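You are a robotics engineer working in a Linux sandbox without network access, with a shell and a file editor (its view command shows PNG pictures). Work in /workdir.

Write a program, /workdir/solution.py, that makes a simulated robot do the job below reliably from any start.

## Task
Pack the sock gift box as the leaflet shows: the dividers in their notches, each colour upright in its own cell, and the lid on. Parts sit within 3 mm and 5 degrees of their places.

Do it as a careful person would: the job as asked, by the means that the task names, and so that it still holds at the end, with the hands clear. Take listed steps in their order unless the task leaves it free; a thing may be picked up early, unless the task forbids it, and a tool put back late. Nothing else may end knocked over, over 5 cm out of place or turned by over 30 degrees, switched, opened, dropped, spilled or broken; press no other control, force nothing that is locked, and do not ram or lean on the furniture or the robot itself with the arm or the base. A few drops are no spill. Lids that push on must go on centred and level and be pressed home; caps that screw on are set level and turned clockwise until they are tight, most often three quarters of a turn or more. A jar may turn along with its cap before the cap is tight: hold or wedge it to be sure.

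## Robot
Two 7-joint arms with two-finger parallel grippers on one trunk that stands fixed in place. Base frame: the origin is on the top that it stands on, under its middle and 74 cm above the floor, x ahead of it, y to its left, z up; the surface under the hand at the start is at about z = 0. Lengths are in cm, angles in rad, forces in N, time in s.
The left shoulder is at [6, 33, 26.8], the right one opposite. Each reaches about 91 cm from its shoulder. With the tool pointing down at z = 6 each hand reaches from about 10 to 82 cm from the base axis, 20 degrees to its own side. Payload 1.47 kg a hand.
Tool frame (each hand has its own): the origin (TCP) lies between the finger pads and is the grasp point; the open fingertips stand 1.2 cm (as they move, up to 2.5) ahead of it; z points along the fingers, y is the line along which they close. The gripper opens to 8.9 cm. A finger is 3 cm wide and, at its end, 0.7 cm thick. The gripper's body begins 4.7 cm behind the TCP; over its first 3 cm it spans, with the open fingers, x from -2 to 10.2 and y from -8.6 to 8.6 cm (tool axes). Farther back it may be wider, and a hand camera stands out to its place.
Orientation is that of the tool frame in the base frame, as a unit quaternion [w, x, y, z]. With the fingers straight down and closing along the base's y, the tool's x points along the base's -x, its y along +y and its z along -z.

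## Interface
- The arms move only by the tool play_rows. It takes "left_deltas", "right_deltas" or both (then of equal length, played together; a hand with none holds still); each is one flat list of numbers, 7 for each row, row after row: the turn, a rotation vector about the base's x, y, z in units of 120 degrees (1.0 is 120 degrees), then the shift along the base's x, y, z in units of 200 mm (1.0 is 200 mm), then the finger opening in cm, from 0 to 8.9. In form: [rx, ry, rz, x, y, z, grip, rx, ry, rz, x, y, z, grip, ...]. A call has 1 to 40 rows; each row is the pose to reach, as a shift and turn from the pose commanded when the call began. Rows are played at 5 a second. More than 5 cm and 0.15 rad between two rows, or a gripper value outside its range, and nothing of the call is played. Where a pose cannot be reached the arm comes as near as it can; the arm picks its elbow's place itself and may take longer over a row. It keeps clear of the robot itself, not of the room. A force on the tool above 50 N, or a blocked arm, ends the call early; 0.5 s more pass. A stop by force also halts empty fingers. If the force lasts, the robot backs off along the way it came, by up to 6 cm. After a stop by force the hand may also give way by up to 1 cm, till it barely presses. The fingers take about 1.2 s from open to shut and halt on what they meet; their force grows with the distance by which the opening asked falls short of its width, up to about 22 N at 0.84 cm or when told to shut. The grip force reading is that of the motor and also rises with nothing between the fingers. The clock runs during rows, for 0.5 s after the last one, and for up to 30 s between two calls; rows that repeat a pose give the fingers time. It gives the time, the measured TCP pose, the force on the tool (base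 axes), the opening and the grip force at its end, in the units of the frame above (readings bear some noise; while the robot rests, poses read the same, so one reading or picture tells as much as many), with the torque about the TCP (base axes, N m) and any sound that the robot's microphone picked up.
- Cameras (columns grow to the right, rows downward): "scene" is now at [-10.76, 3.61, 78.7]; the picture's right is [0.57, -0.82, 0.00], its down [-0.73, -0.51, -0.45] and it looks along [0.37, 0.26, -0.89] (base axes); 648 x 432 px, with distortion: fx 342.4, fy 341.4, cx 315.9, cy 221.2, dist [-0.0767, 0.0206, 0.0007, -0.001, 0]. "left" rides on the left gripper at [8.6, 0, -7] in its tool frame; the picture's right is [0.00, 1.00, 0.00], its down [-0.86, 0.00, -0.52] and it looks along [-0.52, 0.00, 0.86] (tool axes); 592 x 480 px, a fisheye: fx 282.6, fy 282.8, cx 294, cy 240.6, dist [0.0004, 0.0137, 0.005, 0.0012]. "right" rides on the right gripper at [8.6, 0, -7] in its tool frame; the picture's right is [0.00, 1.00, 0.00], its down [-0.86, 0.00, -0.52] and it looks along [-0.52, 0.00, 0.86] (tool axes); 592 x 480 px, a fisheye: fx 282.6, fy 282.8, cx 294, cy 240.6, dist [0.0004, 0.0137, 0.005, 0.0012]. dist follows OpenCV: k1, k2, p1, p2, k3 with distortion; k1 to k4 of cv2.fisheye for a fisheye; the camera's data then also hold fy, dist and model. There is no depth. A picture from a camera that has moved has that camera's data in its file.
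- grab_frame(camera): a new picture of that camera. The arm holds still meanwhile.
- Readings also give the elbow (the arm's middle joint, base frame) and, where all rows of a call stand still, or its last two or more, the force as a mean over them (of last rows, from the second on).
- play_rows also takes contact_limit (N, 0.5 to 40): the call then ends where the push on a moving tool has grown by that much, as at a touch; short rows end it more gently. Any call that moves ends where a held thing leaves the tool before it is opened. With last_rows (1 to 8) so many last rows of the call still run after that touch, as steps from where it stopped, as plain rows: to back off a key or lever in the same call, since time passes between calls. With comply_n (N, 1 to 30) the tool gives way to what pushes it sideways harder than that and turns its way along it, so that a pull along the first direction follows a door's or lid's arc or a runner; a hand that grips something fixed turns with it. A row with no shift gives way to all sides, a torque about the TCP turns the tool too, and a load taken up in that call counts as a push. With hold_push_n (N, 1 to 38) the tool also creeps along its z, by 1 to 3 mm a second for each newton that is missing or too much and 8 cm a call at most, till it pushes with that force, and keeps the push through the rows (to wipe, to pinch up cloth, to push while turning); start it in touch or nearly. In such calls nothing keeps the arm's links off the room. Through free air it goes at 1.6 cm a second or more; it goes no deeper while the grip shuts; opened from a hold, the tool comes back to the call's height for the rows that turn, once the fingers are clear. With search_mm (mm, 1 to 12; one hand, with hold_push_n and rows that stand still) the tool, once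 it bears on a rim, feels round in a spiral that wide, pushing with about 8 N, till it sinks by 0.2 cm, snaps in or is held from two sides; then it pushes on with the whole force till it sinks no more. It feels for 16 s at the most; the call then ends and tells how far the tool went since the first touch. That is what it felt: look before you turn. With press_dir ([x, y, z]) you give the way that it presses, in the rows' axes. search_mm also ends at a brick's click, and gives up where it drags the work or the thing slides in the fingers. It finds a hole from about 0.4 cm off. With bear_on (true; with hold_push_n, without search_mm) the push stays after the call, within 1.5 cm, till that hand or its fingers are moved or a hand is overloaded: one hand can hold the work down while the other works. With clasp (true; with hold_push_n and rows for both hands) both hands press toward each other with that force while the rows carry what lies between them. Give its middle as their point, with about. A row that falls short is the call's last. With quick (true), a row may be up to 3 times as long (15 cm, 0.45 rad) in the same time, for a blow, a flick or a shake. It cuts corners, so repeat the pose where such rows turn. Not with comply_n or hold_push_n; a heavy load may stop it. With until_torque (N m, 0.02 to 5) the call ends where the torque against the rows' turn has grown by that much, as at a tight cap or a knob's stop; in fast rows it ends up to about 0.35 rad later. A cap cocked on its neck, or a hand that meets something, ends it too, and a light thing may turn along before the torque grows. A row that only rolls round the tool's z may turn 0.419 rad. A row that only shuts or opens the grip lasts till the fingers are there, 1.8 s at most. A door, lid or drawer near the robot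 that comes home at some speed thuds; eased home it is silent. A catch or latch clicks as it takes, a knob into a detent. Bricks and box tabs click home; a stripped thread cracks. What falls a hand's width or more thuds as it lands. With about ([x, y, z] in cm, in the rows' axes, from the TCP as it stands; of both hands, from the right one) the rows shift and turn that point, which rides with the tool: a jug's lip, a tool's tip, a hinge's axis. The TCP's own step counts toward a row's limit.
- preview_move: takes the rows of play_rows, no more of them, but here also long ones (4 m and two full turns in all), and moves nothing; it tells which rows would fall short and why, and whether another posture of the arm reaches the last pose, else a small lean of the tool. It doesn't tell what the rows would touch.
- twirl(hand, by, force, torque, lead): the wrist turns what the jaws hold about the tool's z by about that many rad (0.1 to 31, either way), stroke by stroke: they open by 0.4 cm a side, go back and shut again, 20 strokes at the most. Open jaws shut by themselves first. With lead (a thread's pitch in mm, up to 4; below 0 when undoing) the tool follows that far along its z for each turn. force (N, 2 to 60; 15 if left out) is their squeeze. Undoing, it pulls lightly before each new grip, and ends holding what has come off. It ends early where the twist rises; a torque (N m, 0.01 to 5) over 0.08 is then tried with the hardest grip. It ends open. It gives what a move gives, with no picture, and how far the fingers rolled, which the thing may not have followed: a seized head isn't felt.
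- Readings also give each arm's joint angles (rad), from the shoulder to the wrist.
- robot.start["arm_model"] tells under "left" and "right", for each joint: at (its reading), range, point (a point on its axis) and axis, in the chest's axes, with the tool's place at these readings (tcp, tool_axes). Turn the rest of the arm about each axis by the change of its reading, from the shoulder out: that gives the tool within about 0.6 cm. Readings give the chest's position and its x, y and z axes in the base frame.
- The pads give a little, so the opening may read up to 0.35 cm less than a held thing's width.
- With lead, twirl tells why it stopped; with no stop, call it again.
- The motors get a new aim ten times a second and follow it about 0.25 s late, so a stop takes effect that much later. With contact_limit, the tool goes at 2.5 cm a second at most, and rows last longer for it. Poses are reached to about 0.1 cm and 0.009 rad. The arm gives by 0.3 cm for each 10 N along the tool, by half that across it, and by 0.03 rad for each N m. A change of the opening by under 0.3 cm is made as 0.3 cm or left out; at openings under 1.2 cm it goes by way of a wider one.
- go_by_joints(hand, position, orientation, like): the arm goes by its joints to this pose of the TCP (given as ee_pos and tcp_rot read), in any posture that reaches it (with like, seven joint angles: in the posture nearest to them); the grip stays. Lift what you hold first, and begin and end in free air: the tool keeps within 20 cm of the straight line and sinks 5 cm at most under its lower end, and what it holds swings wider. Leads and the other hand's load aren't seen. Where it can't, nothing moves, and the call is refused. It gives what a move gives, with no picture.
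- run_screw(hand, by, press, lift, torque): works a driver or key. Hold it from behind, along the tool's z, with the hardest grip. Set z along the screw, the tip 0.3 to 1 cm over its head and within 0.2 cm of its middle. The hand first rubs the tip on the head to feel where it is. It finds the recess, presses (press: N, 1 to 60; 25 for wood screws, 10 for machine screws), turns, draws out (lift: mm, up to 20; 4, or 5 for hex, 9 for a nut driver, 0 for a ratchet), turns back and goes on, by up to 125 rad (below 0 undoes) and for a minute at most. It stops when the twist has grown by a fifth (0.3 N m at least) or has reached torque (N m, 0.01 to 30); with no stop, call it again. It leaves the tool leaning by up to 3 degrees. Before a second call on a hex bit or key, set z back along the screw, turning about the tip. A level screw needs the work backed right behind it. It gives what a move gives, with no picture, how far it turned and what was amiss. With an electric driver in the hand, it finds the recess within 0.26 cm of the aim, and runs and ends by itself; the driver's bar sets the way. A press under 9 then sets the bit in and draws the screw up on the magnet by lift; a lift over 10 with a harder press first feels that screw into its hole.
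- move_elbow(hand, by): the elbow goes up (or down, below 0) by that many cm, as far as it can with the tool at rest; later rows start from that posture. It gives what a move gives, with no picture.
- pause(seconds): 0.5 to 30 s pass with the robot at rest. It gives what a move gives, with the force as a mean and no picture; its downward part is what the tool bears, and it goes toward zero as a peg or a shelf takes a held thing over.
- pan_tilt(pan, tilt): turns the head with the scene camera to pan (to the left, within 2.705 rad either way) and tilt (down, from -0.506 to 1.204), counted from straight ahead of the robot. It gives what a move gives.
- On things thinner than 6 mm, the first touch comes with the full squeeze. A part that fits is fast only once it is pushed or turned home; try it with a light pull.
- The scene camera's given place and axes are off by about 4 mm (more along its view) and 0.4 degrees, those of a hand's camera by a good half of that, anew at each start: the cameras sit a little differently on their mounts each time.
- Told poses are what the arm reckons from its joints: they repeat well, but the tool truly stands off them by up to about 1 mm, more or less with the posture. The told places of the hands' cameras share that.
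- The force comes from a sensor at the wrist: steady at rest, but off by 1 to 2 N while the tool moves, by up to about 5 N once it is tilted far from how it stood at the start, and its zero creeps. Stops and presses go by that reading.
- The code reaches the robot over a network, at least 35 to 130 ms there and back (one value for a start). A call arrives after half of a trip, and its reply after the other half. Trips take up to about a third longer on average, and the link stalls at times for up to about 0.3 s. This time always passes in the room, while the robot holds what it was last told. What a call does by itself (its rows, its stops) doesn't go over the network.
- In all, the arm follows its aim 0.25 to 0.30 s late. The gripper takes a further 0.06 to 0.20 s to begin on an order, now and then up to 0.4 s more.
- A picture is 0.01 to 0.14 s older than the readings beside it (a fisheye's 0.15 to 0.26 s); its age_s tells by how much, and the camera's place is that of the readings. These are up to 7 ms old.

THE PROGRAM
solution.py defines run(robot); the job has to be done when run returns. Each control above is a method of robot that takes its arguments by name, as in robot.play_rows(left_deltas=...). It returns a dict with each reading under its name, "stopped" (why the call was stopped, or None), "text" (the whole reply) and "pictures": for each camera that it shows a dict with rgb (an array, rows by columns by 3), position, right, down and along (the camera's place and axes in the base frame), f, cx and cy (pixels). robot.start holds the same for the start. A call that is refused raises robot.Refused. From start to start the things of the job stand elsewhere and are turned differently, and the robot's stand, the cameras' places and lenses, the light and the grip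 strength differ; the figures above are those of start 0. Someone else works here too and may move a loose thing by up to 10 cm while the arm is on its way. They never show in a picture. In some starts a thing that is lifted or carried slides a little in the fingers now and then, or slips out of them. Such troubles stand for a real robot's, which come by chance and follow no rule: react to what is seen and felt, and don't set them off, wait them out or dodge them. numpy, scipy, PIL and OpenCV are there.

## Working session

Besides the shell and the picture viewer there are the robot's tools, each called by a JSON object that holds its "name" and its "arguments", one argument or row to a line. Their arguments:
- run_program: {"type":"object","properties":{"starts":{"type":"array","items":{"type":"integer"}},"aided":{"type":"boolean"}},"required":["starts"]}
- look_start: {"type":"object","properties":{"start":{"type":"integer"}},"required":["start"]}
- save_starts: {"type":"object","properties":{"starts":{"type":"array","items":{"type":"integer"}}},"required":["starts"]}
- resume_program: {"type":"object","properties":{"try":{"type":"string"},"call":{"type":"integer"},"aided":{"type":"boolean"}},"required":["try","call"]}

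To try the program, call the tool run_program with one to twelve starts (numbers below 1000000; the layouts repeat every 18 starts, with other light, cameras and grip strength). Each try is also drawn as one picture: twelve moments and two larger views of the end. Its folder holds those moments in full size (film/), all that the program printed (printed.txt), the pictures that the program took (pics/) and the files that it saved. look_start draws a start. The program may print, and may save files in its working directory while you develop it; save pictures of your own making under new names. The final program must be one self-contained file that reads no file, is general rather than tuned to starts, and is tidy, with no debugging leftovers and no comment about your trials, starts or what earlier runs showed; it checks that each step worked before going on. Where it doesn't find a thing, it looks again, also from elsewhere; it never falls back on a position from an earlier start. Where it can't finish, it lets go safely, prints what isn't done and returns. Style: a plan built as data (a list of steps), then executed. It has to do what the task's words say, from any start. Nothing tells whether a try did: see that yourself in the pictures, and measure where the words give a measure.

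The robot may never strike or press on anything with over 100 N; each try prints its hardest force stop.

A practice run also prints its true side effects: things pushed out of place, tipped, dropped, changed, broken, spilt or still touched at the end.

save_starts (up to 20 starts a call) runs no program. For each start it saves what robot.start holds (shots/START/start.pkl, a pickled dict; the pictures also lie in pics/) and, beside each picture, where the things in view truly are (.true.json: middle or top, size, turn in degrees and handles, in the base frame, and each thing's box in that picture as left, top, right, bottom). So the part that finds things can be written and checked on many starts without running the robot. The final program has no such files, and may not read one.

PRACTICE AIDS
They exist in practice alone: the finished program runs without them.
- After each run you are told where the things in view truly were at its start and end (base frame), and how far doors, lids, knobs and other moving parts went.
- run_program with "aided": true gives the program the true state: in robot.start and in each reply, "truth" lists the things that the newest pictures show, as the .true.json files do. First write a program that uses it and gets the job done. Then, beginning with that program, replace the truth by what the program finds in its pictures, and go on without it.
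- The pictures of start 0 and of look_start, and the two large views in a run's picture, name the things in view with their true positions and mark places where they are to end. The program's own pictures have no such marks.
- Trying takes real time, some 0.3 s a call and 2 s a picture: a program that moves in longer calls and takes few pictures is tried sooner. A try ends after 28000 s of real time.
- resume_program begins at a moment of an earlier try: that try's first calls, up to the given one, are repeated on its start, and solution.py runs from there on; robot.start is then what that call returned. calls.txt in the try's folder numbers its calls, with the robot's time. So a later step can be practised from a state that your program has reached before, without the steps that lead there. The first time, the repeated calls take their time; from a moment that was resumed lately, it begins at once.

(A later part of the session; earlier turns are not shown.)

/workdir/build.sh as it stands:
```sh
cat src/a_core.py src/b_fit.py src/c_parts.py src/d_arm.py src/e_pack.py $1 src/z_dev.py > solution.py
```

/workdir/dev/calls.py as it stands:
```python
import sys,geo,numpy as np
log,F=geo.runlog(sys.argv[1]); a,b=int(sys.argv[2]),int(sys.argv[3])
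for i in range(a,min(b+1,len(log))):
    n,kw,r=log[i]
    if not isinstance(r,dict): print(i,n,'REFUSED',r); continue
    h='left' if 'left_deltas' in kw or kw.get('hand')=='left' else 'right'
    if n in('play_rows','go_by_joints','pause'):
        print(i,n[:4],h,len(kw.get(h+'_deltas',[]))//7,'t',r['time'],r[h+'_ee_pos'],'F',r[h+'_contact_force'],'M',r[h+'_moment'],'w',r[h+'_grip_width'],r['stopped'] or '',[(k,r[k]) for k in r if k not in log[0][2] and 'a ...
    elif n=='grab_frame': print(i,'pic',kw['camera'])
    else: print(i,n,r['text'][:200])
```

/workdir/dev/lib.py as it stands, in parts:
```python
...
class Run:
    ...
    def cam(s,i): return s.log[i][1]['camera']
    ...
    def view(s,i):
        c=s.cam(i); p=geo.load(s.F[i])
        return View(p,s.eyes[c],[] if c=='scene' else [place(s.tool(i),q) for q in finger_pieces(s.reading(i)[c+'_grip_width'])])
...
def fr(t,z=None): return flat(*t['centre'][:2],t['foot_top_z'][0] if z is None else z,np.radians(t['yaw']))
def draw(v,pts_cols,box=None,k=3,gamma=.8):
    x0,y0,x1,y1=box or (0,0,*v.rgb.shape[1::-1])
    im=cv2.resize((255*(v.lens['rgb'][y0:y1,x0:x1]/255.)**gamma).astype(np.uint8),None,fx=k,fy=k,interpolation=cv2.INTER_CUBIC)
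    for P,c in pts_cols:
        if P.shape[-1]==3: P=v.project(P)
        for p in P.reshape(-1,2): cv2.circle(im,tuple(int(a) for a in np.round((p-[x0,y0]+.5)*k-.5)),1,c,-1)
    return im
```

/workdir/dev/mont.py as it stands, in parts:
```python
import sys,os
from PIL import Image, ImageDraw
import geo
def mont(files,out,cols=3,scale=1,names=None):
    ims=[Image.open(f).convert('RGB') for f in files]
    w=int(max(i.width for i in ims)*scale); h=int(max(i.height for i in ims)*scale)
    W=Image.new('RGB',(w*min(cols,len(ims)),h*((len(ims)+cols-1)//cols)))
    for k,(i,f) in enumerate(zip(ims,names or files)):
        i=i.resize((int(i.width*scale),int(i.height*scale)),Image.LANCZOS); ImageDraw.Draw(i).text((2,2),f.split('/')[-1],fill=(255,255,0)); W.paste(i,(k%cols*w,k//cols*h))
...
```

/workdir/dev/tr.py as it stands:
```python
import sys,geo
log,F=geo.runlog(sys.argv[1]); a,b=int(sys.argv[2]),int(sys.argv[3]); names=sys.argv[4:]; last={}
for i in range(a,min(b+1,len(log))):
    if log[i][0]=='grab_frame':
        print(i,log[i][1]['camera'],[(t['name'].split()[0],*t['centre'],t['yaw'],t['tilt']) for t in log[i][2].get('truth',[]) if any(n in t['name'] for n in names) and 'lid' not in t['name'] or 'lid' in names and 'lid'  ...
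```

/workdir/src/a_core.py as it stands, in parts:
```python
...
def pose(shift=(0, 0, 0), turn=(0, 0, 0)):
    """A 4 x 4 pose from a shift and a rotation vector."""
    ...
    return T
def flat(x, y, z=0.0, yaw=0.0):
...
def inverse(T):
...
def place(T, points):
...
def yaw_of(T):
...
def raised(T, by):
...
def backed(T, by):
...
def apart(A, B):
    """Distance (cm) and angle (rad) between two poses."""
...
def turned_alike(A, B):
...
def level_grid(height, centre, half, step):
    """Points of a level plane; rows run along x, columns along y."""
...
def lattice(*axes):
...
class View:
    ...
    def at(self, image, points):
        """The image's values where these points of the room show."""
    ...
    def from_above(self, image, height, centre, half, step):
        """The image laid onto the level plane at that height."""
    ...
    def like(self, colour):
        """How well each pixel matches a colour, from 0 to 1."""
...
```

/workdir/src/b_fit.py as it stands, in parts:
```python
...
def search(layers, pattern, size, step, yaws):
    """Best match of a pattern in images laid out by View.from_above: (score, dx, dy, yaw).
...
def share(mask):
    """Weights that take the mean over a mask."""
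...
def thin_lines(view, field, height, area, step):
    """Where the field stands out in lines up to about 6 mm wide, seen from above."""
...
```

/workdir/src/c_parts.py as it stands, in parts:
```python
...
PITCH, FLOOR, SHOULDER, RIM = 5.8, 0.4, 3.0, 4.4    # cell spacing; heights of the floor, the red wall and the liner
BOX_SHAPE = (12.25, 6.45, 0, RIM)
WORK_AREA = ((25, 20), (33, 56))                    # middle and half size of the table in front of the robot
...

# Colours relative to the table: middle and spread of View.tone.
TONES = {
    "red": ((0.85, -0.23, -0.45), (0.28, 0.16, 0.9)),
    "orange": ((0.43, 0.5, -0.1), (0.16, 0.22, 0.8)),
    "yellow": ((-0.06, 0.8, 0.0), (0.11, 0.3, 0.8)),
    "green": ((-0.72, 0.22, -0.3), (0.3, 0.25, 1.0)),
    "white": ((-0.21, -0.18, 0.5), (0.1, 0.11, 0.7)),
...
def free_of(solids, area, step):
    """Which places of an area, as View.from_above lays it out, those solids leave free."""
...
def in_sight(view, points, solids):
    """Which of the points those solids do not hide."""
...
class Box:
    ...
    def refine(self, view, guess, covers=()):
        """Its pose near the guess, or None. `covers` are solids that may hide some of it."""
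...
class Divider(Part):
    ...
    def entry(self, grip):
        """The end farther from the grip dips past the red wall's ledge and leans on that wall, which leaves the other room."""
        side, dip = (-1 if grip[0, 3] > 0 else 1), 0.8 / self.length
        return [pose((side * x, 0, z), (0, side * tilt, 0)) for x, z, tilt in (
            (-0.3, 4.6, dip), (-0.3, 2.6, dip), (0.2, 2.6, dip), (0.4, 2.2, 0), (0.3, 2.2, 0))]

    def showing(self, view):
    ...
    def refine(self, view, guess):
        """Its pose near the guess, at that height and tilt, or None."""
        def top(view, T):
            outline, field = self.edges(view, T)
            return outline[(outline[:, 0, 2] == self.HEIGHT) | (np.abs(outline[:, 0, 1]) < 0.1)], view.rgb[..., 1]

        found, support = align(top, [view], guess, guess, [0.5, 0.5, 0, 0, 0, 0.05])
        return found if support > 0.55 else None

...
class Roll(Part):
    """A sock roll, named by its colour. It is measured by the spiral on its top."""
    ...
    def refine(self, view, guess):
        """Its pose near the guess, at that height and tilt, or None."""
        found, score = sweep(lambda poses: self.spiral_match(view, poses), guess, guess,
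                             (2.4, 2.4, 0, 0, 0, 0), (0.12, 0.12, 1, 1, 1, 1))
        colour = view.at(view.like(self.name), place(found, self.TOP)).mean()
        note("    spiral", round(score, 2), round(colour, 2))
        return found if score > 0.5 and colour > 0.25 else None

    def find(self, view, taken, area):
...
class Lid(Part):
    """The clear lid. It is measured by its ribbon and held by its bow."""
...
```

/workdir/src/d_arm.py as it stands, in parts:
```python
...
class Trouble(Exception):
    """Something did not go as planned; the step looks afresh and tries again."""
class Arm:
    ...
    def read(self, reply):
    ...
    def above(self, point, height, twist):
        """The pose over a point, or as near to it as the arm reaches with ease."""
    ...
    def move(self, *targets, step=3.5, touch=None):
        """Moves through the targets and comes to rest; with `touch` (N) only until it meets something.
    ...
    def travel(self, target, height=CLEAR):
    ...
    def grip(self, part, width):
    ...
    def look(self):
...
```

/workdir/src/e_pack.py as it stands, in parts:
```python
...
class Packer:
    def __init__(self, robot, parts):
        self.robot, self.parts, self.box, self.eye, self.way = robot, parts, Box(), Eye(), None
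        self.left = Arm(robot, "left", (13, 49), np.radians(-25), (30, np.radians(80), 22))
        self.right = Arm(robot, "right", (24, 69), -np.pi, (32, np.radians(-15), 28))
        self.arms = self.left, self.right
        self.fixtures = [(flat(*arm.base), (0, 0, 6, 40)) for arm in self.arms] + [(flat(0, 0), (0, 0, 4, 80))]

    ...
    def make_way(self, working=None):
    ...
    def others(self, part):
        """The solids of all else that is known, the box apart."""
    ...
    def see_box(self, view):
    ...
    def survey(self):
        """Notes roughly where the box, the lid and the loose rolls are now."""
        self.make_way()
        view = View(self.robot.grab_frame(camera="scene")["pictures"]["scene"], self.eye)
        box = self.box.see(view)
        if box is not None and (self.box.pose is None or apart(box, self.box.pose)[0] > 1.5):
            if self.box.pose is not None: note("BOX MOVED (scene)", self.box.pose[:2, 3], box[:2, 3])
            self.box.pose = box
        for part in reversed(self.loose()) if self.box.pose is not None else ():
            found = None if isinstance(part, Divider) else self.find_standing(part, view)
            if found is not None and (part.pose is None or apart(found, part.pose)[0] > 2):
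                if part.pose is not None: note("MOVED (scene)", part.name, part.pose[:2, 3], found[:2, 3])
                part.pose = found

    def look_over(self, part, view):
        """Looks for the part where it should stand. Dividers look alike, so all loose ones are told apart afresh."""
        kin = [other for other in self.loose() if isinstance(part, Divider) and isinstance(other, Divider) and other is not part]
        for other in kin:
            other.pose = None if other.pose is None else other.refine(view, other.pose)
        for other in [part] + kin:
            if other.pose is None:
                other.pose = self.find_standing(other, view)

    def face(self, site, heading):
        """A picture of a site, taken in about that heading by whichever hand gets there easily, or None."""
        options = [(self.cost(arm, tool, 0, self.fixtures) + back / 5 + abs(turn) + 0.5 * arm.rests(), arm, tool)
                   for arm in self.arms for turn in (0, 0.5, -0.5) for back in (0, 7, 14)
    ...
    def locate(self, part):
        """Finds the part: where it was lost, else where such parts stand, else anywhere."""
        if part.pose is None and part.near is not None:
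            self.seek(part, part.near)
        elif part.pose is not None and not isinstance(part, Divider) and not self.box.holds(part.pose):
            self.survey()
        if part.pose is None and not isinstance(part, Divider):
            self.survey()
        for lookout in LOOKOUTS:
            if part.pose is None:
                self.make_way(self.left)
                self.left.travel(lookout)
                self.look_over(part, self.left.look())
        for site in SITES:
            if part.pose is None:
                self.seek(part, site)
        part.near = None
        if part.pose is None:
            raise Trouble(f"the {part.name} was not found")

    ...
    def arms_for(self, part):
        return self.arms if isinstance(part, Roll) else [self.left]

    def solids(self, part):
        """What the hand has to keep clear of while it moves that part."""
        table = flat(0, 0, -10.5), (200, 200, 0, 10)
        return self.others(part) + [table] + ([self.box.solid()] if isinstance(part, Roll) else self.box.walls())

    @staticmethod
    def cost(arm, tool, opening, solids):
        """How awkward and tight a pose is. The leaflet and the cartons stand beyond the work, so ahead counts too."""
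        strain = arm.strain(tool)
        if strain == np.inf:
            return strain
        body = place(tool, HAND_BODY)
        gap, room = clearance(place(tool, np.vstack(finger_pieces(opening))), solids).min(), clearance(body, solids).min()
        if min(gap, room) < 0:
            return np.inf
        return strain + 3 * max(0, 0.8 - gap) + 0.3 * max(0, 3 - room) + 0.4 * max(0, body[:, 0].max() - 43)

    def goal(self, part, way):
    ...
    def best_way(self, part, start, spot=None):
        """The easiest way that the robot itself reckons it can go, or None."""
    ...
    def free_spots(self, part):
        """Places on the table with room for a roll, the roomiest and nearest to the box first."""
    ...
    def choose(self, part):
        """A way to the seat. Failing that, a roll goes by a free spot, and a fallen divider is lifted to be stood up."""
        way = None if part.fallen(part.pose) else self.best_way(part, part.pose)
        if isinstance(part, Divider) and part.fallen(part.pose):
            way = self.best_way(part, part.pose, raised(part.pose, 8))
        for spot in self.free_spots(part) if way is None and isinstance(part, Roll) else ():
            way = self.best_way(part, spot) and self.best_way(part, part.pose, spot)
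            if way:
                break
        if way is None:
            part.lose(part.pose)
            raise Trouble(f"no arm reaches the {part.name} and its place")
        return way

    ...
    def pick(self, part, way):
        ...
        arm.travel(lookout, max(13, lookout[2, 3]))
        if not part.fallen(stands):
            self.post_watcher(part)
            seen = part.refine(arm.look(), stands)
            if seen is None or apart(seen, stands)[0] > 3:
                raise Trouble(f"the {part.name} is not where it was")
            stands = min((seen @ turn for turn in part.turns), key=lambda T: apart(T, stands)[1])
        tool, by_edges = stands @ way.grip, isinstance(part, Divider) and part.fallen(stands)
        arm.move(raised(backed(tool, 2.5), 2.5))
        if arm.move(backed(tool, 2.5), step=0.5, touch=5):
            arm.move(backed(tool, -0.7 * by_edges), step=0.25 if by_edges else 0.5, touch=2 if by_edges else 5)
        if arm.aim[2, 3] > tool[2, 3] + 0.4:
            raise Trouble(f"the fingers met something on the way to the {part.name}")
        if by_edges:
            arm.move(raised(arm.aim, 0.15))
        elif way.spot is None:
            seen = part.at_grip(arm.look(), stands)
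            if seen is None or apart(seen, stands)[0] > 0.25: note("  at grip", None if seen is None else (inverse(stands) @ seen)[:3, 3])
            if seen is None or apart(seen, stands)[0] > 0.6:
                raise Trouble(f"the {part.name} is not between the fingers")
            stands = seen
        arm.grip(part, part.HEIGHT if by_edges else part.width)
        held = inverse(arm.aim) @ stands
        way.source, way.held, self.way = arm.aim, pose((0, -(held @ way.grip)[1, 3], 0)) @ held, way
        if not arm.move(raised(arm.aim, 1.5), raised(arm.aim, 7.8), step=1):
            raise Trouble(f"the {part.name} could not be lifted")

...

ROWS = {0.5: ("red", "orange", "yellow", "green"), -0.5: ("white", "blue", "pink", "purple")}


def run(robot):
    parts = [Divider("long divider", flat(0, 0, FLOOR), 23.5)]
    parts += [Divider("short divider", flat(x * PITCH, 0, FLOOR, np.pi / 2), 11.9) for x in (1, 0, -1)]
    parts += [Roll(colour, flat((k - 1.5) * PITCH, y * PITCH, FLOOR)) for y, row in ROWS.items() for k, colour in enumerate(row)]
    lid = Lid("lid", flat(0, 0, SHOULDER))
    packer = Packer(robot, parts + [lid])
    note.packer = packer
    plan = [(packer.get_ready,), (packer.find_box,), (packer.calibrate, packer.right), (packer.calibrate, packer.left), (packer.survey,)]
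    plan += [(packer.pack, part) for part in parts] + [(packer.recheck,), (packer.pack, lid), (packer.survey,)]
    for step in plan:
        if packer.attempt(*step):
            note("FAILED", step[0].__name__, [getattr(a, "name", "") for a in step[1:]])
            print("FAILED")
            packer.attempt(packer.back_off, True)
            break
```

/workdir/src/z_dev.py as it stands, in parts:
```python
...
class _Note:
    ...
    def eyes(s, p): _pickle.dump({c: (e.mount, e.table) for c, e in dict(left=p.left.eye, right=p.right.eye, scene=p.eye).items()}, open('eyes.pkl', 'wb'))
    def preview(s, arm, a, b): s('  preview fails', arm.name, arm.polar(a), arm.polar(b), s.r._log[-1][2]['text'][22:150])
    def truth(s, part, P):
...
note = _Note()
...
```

```bash
cd /workdir && python dev/tr.py 17_6 41 85 "sock box" long | cut -c1-200; python dev/calls.py 17_6 55 80 | grep -v pic | cut -c1-110;  python dev/tr.py 17_7 41 100 "sock box" long | cut -c1-200; for r in 016_start0 016_start3 016_start5 017_start2 017_start3 017_start8 017_start9; do python dev/calls.py ${r:1:2}_${r:9} 42 54 | grep -v pic | sed -n '3,7p'| cut -c1-100; echo; done
```

```text
42 left [('sock', 24.2, 20.1, 2.2, -80.0, 0), ('long', 24.2, 20.1, 7.1, 100.0, 0)]
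43 right [('sock', 24.2, 20.1, 2.2, -80.0, 0), ('long', 24.2, 20.1, 7.1, 100.0, 0)]
53 left [('sock', 24.2, 19.6, 2.2, -80.0, 0), ('long', 24.1, 20.1, 6.8, 100.0, 6)]
54 right [('sock', 24.2, 19.6, 2.2, -80.0, 0), ('long', 24.1, 20.1, 6.8, 100.0, 6)]
56 left [('sock', 24.2, 19.6, 2.2, -80.0, 0), ('long', 24.1, 19.6, 7.1, 100.0, 0)]
57 right [('sock', 24.2, 19.6, 2.2, -80.0, 0), ('long', 24.1, 19.6, 7.1, 100.0, 0)]
67 left [('sock', 24.2, 19.0, 2.2, -80.0, 0), ('long', 24.1, 19.5, 6.8, 100.0, 7)]
68 right [('sock', 24.2, 19.0, 2.2, -80.0, 0), ('long', 24.1, 19.5, 6.8, 100.0, 7)]
70 left [('sock', 24.2, 19.0, 2.2, -80.0, 0), ('long', 24.3, 19.1, 7.1, 100.0, 1)]
71 right [('sock', 24.2, 19.0, 2.2, -80.0, 0), ('long', 24.3, 19.1, 7.1, 100.0, 1)]
83 left [('sock', 24.4, 18.7, 2.2, -80.0, 0), ('long', 24.4, 18.7, 2.3, 100.0, 0)]
84 right [('sock', 24.4, 18.7, 2.2, -80.0, 0), ('long', 24.4, 18.7, 2.3, 100.0, 0)]
55 play left 5 t 110.8 [23.71, 21.79, 9.41] F [-0.1, 0.0, -0.2] M [0.0, -0.01, 0.0] w 0.28  
58 play left 3 t 113.1 [23.55, 21.96, 9.3] F [-0.1, 0.1, 0.1] M [-0.01, -0.01, 0.01] w 0.28  
59 play left 14 t 116.5 [23.55, 22.0, 7.28] F [-0.2, 0.2, -0.1] M [-0.03, -0.04, 0.01] w 0.28  
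60 play left 5 t 118.1 [23.65, 21.49, 7.27] F [-0.1, 0.4, 0.1] M [-0.04, 0.0, 0.0] w 0.28  
61 play left 5 t 119.5 [23.65, 21.45, 7.0] F [-0.1, 0.2, 0.4] M [0.02, -0.02, 0.0] w 0.28 stopped in row 4 (le
62 play left 4 t 121.0 [23.66, 21.46, 6.98] F [-0.2, 0.7, 4.8] M [0.48, 0.11, 0.03] w 0.28  
63 play left 3 t 122.2 [23.67, 21.47, 6.98] F [-0.4, -0.5, 5.0] M [0.37, 0.07, 0.05] w 0.28  
64 play left 18 t 123.5 [23.72, 21.45, 6.9] F [-0.1, 0.1, 1.7] M [0.15, 0.01, 0.0] w 0.32 stopped in row 3 (le
65 play left 18 t 124.8 [23.74, 21.49, 6.78] F [0.0, 0.2, 1.7] M [0.08, 0.0, 0.01] w 0.32 stopped in row 4 (le
66 play left 5 t 126.5 [23.76, 21.44, 9.43] F [-0.1, 0.0, -0.1] M [0.0, -0.02, 0.01] w 0.28  
69 play left 6 t 128.7 [23.85, 21.31, 9.5] F [-0.4, 0.1, 0.0] M [-0.01, -0.06, 0.02] w 0.32  
72 play left 3 t 130.4 [23.94, 21.42, 9.28] F [-0.1, 0.0, 0.2] M [0.0, -0.02, 0.0] w 0.28  
73 play left 14 t 133.0 [23.93, 21.4, 8.02] F [-0.3, 0.1, 0.0] M [-0.02, -0.05, 0.02] w 0.28 stopped in row 10
74 play left 6 t 134.8 [23.93, 21.4, 7.33] F [-0.4, 0.1, 0.2] M [-0.02, -0.06, 0.02] w 0.32  
75 play left 5 t 136.4 [23.99, 20.91, 7.31] F [-0.1, 0.3, 0.1] M [-0.01, -0.01, 0.01] w 0.32  
76 play left 5 t 138.0 [23.98, 20.85, 6.87] F [-0.1, 0.1, 0.2] M [-0.02, -0.01, 0.01] w 0.28  
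77 play left 3 t 139.2 [23.97, 20.94, 6.86] F [-0.3, 0.1, 0.4] M [-0.01, -0.04, 0.01] w 0.32  
78 play left 18 t 142.8 [23.97, 20.97, 4.65] F [-0.4, 0.4, 1.5] M [-0.1, -0.09, 0.05] w 0.28 stopped in row 15
79 play left 6 t 143.8 [24.05, 20.97, 4.65] F [0.1, -0.1, 1.0] M [0.03, 0.01, -0.01] w 0.32 stopped in row 2 (
80 play left 3 t 145.6 [24.01, 21.0, 4.65] F [-0.1, 0.1, 0.4] M [-0.01, -0.02, 0.01] w 0.81  
43 left [('sock', 25.0, 21.0, 2.2, -97.0, 0), ('long', 25.0, 20.9, 7.1, -97.0, 0)]
44 right [('sock', 25.0, 21.0, 2.2, -97.0, 0), ('long', 25.0, 20.9, 7.1, -97.0, 0)]
54 left [('sock', 24.9, 20.4, 2.2, -97.0, 0), ('long', 24.9, 21.0, 7.0, -97.0, 2)]
55 right [('sock', 24.9, 20.4, 2.2, -97.0, 0), ('long', 24.9, 21.0, 7.0, -97.0, 2)]
65 left [('sock', 25.0, 20.5, 2.2, -98.0, 0), ('long', 25.0, 21.1, 7.0, -98.0, 4)]
66 right [('sock', 25.0, 20.5, 2.2, -98.0, 0), ('long', 25.0, 21.1, 7.0, -98.0, 4)]
68 left [('sock', 25.0, 20.5, 2.2, -98.0, 0), ('long', 25.1, 20.6, 7.2, -98.0, 0)]
69 right [('sock', 25.0, 20.5, 2.2, -98.0, 0), ('long', 25.1, 20.6, 7.2, -98.0, 0)]
71 left [('sock', 25.0, 20.5, 2.2, -98.0, 0), ('long', 25.1, 21.1, 7.1, -98.0, 0)]
72 right [('sock', 25.0, 20.5, 2.2, -98.0, 0), ('long', 25.1, 21.1, 7.1, -98.0, 0)]
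82 left [('sock', 25.0, 20.6, 2.2, -98.0, 0), ('long', 25.0, 21.2, 6.8, -98.0, 10)]
83 right [('sock', 25.0, 20.6, 2.2, -98.0, 0), ('long', 25.0, 21.2, 6.8, -98.0, 10)]
85 left [('sock', 25.0, 20.6, 2.2, -98.0, 0), ('long', 24.9, 20.6, 7.3, -98.0, 0)]
86 right [('sock', 25.0, 20.6, 2.2, -98.0, 0), ('long', 24.9, 20.6, 7.3, -98.0, 0)]
97 left [('sock', 24.8, 20.2, 2.2, -97.0, 0), ('long', 24.8, 20.2, 2.3, -98.0, 0)]
98 right [('sock', 24.8, 20.2, 2.2, -97.0, 0), ('long', 24.8, 20.2, 2.3, -98.0, 0)]
46 play left 14 t 100.8 [24.89, 32.15, 7.27] F [0.0, 0.3, 0.3] M [-0.04, 0.01, 0.0] w 0.29  
47 play left 5 t 102.4 [24.84, 31.7, 7.25] F [-0.5, 0.7, 0.1] M [-0.04, -0.05, -0.01] w 0.29  
48 play left 5 t 104.0 [24.82, 31.66, 6.86] F [-0.3, 0.1, 0.2] M [-0.02, -0.04, 0.01] w 0.29  
49 play left 3 t 105.1 [24.79, 31.73, 6.84] F [-0.3, 0.1, 0.3] M [-0.03, -0.06, 0.02] w 0.29  
50 play left 18 t 108.7 [24.91, 31.7, 4.59] F [0.0, -0.4, 2.7] M [0.14, -0.03, -0.1] w 0.29 stopped 

46 play left 14 t 102.4 [23.41, 17.72, 7.31] F [-0.1, -0.2, 0.1] M [0.04, -0.01, 0.01] w 0.27  
47 play left 5 t 103.9 [23.43, 17.19, 7.29] F [0.1, 0.3, 0.2] M [0.01, 0.03, -0.01] w 0.27  
48 play left 5 t 105.5 [23.33, 17.18, 6.87] F [0.4, 0.0, 0.2] M [0.0, 0.07, 0.01] w 0.27  
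49 play left 3 t 106.7 [23.4, 17.32, 6.86] F [0.1, -0.2, 0.2] M [0.03, 0.02, 0.01] w 0.27  
50 play left 18 t 110.1 [23.39, 17.3, 4.67] F [0.0, 0.0, 0.2] M [-0.07, -0.03, 0.03] w 0.27 stopped 

44 play left 16 t 101.0 [26.62, 33.3, 9.42] F [-0.2, -0.2, -0.5] M [0.04, -0.03, 0.01] w 0.28  
47 play left 3 t 102.6 [26.71, 33.39, 9.33] F [-0.5, 0.0, -0.6] M [0.01, -0.07, 0.01] w 0.28  
48 play left 14 t 106.0 [26.71, 33.43, 7.35] F [-0.3, -0.1, -0.8] M [0.02, -0.04, 0.01] w 0.28  
49 play left 5 t 107.6 [26.69, 32.91, 7.35] F [-0.4, 0.3, -0.5] M [-0.03, -0.05, 0.01] w 0.28  
50 play left 5 t 109.3 [26.71, 32.88, 6.91] F [0.1, 0.6, -0.5] M [-0.02, -0.01, 0.03] w 0.28  

45 play left 11 t 103.6 [37.63, 58.59, 13.18] F [-0.2, -0.3, -0.3] M [0.04, -0.03, 0.0] w 0.28  
46 play left 17 t 107.5 [22.48, 28.59, 9.45] F [0.1, 0.0, 0.0] M [0.01, 0.02, 0.01] w 0.28  
49 play left 3 t 109.0 [22.45, 28.72, 9.35] F [-0.1, -0.2, -0.1] M [0.04, -0.01, 0.0] w 0.28  
50 play left 14 t 112.4 [22.45, 28.77, 7.3] F [0.0, -0.2, 0.0] M [0.03, 0.0, 0.01] w 0.28  
51 play left 5 t 113.9 [22.54, 28.22, 7.29] F [-0.2, -0.1, 0.0] M [0.02, -0.02, 0.0] w 0.28  

46 play left 14 t 102.3 [23.41, 17.72, 7.36] F [0.2, 0.1, 0.1] M [-0.01, 0.03, 0.0] w 0.27  
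47 play left 5 t 103.9 [23.42, 17.21, 7.33] F [0.1, 0.5, 0.0] M [0.02, 0.02, 0.0] w 0.27  
48 play left 5 t 105.5 [23.42, 17.22, 6.84] F [0.2, 0.1, 0.2] M [-0.02, 0.03, 0.01] w 0.27  
49 play left 3 t 106.7 [23.38, 17.3, 6.81] F [-0.2, -0.2, 0.1] M [-0.03, -0.01, 0.01] w 0.27  
50 play left 18 t 110.2 [23.42, 17.25, 4.6] F [-0.1, 1.2, 2.4] M [-0.43, -0.03, 0.06] w 0.27 stopped

46 play left 14 t 102.7 [25.08, 26.14, 7.21] F [0.3, 0.1, 0.2] M [-0.01, 0.04, 0.01] w 0.29  
47 play left 5 t 104.4 [25.13, 25.68, 7.21] F [0.4, 0.5, 0.1] M [0.01, 0.05, 0.01] w 0.29  
48 play left 5 t 106.0 [25.13, 25.59, 6.77] F [0.3, -0.1, 0.1] M [0.02, 0.06, 0.0] w 0.29  
49 play left 3 t 107.3 [25.09, 25.69, 6.75] F [0.2, -0.5, -0.2] M [0.08, 0.03, 0.0] w 0.29  
50 play left 18 t 110.9 [25.13, 25.68, 4.56] F [0.3, -0.3, 0.7] M [0.09, 0.04, 0.0] w 0.29 stopped i

46 play left 5 t 103.3 [24.89, 23.3, 7.35] F [-0.2, 0.1, -0.3] M [-0.01, -0.03, -0.01] w 0.28  
47 play left 5 t 105.0 [24.91, 23.23, 6.93] F [0.1, 0.0, 0.1] M [-0.01, 0.02, -0.01] w 0.28  
48 play left 3 t 106.2 [24.9, 23.3, 6.91] F [0.0, 0.0, 0.0] M [0.01, -0.01, -0.01] w 0.28  
49 play left 18 t 109.7 [24.91, 23.39, 4.65] F [0.1, -0.3, 0.5] M [0.09, 0.01, 0.0] w 0.28 stopped i
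50 play left 6 t 111.0 [24.91, 23.38, 4.62] F [-0.2, 0.1, 0.6] M [-0.03, -0.03, 0.01] w 0.28 stopped
```

```bash
cd /workdir && grep -B2 RECHECK runs/017_start{3,6,7}/notes.txt | cut -c1-130; sed -n '/^14[5-9]/,/^170/p' runs/017_start7/notes.txt | cut -c1-100 | head; python dev/calls.py 17_7 150 166 | cut -c1-70;  python dev/mont.py 17_7 4 .65 28 154 156 370
```

```text
runs/017_start3/notes.txt-356     spiral 0.26 0.23
runs/017_start3/notes.txt-356   check None
runs/017_start3/notes.txt:356 RECHECK green
--
runs/017_start6/notes.txt-371     spiral 0.25 0.01
runs/017_start6/notes.txt-371   check None
runs/017_start6/notes.txt:371 RECHECK green
--
runs/017_start7/notes.txt-370     spiral 0.62 0.68
runs/017_start7/notes.txt-370   check (([-0.27, -0.22,  0.  ]), 'err [-0.16  0.3   0.  ] tilt 0 vs 0.0')
runs/017_start7/notes.txt:370 RECHECK green
150 play left 3 t 263.4 [27.25, 19.9, 4.55] F [0.1, 0.2, -0.1] M [-0.0
151 play left 7 t 265.5 [27.34, 19.91, 11.5] F [0.1, 0.0, 0.0] M [-0.0
152 pic left
153 pic right
154 play right 19 t 270.2 [36.83, -41.27, 28.03] F [-0.7, 0.0, 0.2] M 
155 play left 16 t 274.1 [24.02, 54.04, 20.94] F [0.2, 0.1, 0.1] M [-0
156 pic left
157 play left 18 t 278.8 [24.01, 56.0, 20.98] F [0.2, 0.2, 0.0] M [-0.
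158 pic left
159 play left 18 t 283.4 [33.98, 50.06, 21.01] F [0.0, 0.5, 0.0] M [-0
160 pic left
161 play left 13 t 287.3 [30.0, 25.04, 20.94] F [-0.1, 0.4, 0.2] M [-0
162 pic left
163 preview_move every row is in reach
164 play left 6 t 290.4 [28.02, 30.0, 21.07] F [0.1, 0.1, 0.1] M [-0.0
165 pic left
166 preview_move every row is in reachTraceback (most recent call last):
  File "/workdir/dev/mont.py", line 15, in <module>
    mont([F[int(n)] for n in sys.argv[4:]],'out/z.png',cols,scale,sys.argv[4:])
          ~^^^^^^^^
KeyError: 154
```

View /workdir/out/z.png

```text
The path /workdir/out/z.png does not exist. Please provide a valid path.
```

```bash
cd /workdir && python dev/calls.py 17_7 24 32 | cut -c1-70; cat > /tmp/t.py <<'E'
exec(open('dev/lib.py').read())
R=Run('17_7'); R3=Run('17_6')
d=Divider('short divider',np.eye(4),11.9)
ims=[]
for i in (156,158,160):
    v=R.view(i)
    g=flat(13.8,43.2,1.2,np.radians(-53))
    P=d.refine(v,g)
    def pattern(u, v):
        on, beside = np.exp(-(v / 0.3) ** 2), np.abs(np.abs(v) - 1.2) < 0.25
        along, beyond = np.abs(u) < d.length / 2, np.abs(np.abs(u) - d.length / 2 - 1.7) < 1.3
        return [share(on * along) - 0.7 * share(beside & along) - 0.9 * share(on * beyond)]
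    lines = thin_lines(v, v.like("card") * v.rgb[..., 1], 5, WORK_AREA, 0.33)
    taken=[(flat(24.3,20.4,0,np.radians(-97)),BOX_SHAPE),(flat(6,33),(0,0,6,40))]
    s=search([lines * free_of(taken, WORK_AREA, 0.33)], pattern, d.length / 2 + 3.2, 0.33, np.radians(np.arange(-180, 0, 50 / d.length)))
    print(i,P is not None,s[0],s[1]+25,s[2]+20,np.degrees(s[3]))
    ims.append(draw(v,[(place(flat(s[1]+25,s[2]+20,1.2,s[3]),d.top[:,0]),(0,255,0))],k=1))
ims.append(R3.view(371).lens['rgb'])
cv2.imwrite('out/z.png',np.vstack([np.hstack(ims[:2]),np.hstack(ims[2:])])[...,::-1])
E
python /tmp/t.py
```

```text
24 pic left
25 play left 16 t 60.4 [24.92, 21.19, 13.0] F [0.1, 0.0, 0.0] M [0.0, 
26 pic left
27 play left 22 t 65.7 [11.2, 62.52, 21.95] F [0.2, 0.1, 0.1] M [-0.01
28 pic scene
29 play left 12 t 69.5 [23.93, 53.98, 20.97] F [0.0, 0.0, 0.1] M [-0.0
30 pic left
31 preview_move every row is in reach
32 preview_move every row is in reach
156 True 0.496451735496521 13.78 43.43 -49.74789915966389
158 True 0.588748037815094 12.459999999999999 45.08 -53.949579831932795
160 False 0.5222654342651367 53.71 -0.13000000000000256 -45.54621848739498
```

View /workdir/out/z.png

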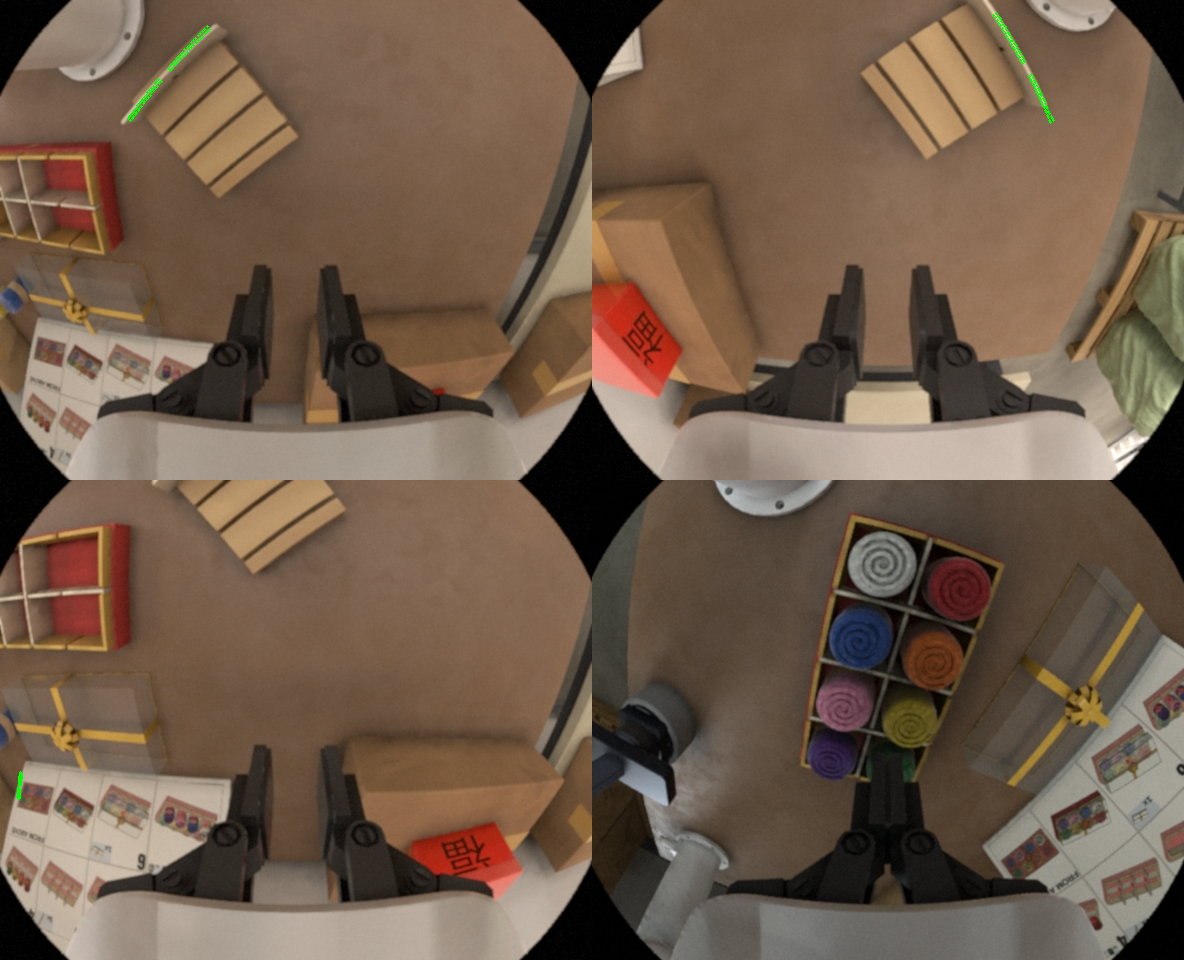

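```bash
cd /workdir && cat > dev/sub.py <<'E'
def sub(path, a, b):
    path='src/'+dict(a='a_core',b='b_fit',c='c_parts',d='d_arm',e='e_pack',z='z_dev')[path]+'.py'
    s=open(path).read(); assert s.count(a)==1,(path,a,s.count(a)); open(path,'w').write(s.replace(a,b))
E
python - <<'E'
exec(open('dev/sub.py').read())
sub('c','''        """The end farther from the grip dips past the red wall's ledge and leans on that wall, which leaves the other room."""
        side, dip = (-1 if grip[0, 3] > 0 else 1), 0.8 / self.length
        return [pose((side * x, 0, z), (0, side * tilt, 0)) for x, z, tilt in (
            (-0.3, 4.6, dip), (-0.3, 2.6, dip), (0.2, 2.6, dip), (0.4, 2.2, 0), (0.3, 2.2, 0))]
''','''        """The end farther from the grip goes in first, aslant, and leans on the red wall, which leaves the other end room."""
        side = -1 if grip[0, 3] > 0 else 1
        corner = flat(side * self.length / 2, 0)
        return [corner @ pose((side * x, 0, z), (0, side * tilt, 0)) @ inverse(corner) for x, z, tilt in (
            (-0.27, 4.4, 0.14), (-0.27, 1.6, 0.14), (0.26, 1.6, 0.14), (0.45, 2.2, 0), (0.35, 2.2, 0))]
''')
sub('c','[0.5, 0.5, 0, 0, 0, 0.05])','[0.5, 0.5, 0, 0, 0, 0.05], lattice(*[[0]] * 5, (0, 0.06, -0.06)))')
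sub('c','''        colour = view.at(view.like(self.name), place(found, self.TOP)).mean()
        note("    spiral", round(score, 2), round(colour, 2))
        return found if score > 0.5 and colour > 0.25 else None
''','''        tone = np.median(view.at(view.tone, place(found, self.TOP)), 0)
        colour = min(COLOURS, key=lambda name: np.linalg.norm((tone - TONES[name][0])[:2]))
        note("    spiral", round(score, 2), colour, tone)
        return found if score > 0.5 and colour == self.name else None
''')
sub('c','''# Colours relative''','''COLOURS = ("red", "orange", "yellow", "green", "white", "blue", "pink", "purple")    # back row, then front row, from the left

# Colours relative''')
sub('e','''ROWS = {0.5: ("red", "orange", "yellow", "green"), -0.5: ("white", "blue", "pink", "purple")}


''','')
sub('e','''[Roll(colour, flat((k - 1.5) * PITCH, y * PITCH, FLOOR)) for y, row in ROWS.items() for k, colour in enumerate(row)]''',
'''[Roll(colour, flat((k % 4 - 1.5) * PITCH, (0.5 - k // 4) * PITCH, FLOOR)) for k, colour in enumerate(COLOURS)]''')
sub('e','''        self.make_way(self.left)
        self.left.opening = 0
        self.left.travel(self.left.above(self.box.pose[:3, 3], 19, 0))
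        view = self.left.look()
        self.see_box(view)
''','''        view = self.face(self.box.pose[:3, 3], yaw_of(self.box.pose) + np.pi / 2)
        if view is None:
            raise Trouble("no hand gets a view of the box")
        self.see_box(view)
''')
sub('e','''    @staticmethod
    def cost(arm, tool, opening, solids):
        """How awkward and tight a pose is. The leaflet and the cartons stand beyond the work, so ahead counts too."""
''','''    def cost(self, arm, tool, opening, solids):
        """How awkward and tight a pose is, and whether it has led to trouble before."""
''')
sub('e','''        return strain + 3 * max(0, 0.8 - gap) + 0.3 * max(0, 3 - room) + 0.4 * max(0, body[:, 0].max() - 43)
''','''        cells = np.int32(np.round(body[:, :2] - np.subtract(*WORK_AREA)))
        backdrop = self.backdrop[tuple(np.clip(cells, 0, np.subtract(self.backdrop.shape, 1)).T)].min()
        failures = sum(apart(tool, T)[0] < 3 for T in self.failed_grips if turned_alike(tool, T))
        return strain + 3 * max(0, 0.8 - gap) + 0.3 * max(0, 3 - room) + max(0, 4 - backdrop) ** 2 / 4 + 3 * failures
''')
sub('e','''        self.fixtures = [''','''        self.backdrop, self.failed_grips = np.full((1, 1), np.inf), []
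        self.fixtures = [''')
sub('e','''                part.pose = found

    def look_over''','''                part.pose = found
        return view

    def map_backdrop(self):
        """Notes how far each place is from the big things that stand beyond the work, such as the leaflet and cartons."""
        view, ground = self.survey(), level_grid(0, *WORK_AREA, 1)
        tone = view.at(cv2.GaussianBlur(view.tone, (0, 0), 1.5), ground)
        covered = ((np.abs(tone[..., :2]).max(-1) > 0.07) | (tone[..., 2] > 0.2)) & (ground[..., 0] > 42)
        covered &= in_sight(view, ground.reshape(-1, 3), self.others(None)).reshape(covered.shape)
        covered = cv2.morphologyEx(np.uint8(covered), cv2.MORPH_OPEN, np.ones((5, 9)))
        self.backdrop = cv2.distanceTransform(1 - covered, cv2.DIST_L2, 3) - cv2.distanceTransform(covered, cv2.DIST_L2, 3)
        note.backdrop(self)

    def look_over''')
sub('e','(packer.calibrate, packer.left), (packer.survey,)]','(packer.calibrate, packer.left), (packer.map_backdrop,)]')
sub('z','    def preview(s,','''    def backdrop(s, p): cv2.imwrite('backdrop.png', np.uint8(np.clip(p.backdrop * 20 + 128, 0, 255))[::-1, ::-1])
    def preview(s,''')
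sub('e','''        for spot in self.free_spots(part) if way is None and isinstance(part, Roll) else ():
            way = self.best_way(part, spot) and self.best_way(part, part.pose, spot)
            if way:
                break
''','''        for spot in self.free_spots(part) if isinstance(part, Roll) and (way is None or way.cost > 5) else ():
            onward = self.best_way(part, spot)
            relay = onward and self.best_way(part, part.pose, spot)
            if relay:
                way = relay if way is None or relay.cost + onward.cost + 1 < way.cost else way
                break
''')
sub('e','''        arm.move(raised(backed(tool, 2.5), 2.5))
''','''        self.failed_grips.append(tool)
        arm.move(raised(backed(tool, 2.5), 2.5))
''')
sub('e','''        held = inverse(arm.aim) @ stands
''','''        self.failed_grips.pop()
        held = inverse(arm.aim) @ stands
''')
E
sh build.sh; cat > /tmp/t.py <<'E'
exec(open('dev/lib.py').read())
ims=[]
for n in ['17_2','17_3','17_6','17_7','17_8','17_9','16_0','16_5']:
    R=Run(n); i=[k for k in range(len(R.log)) if R.log[k][0]=='grab_frame' and R.cam(k)=='scene'][1]
    v=R.view(i); p=Packer.__new__(Packer); p.survey=lambda:v
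    S=[(fr(t),Roll.shape if 'roll' in t['name'] else Lid.shape) for t in R.log[i][2]['truth'] if 'roll' in t['name'] or 'lid' in t['name']]
    p.others=lambda _:S; note.backdrop=lambda p:0
    t=time.time(); p.map_backdrop(); 
    im=v.from_above(v.lens['rgb'],0,*WORK_AREA,1/3); b=cv2.resize(p.backdrop,im.shape[1::-1])
    im[np.abs(b)<.5]=(0,255,0); ims.append(im[::-1,::-1])
print(time.time()-t)
cv2.imwrite('out/z.png',np.vstack([np.hstack(ims[:4]),np.hstack(ims[4:])])[...,::-1])
E
python /tmp/t.py
```

```text
0.1206059455871582
```

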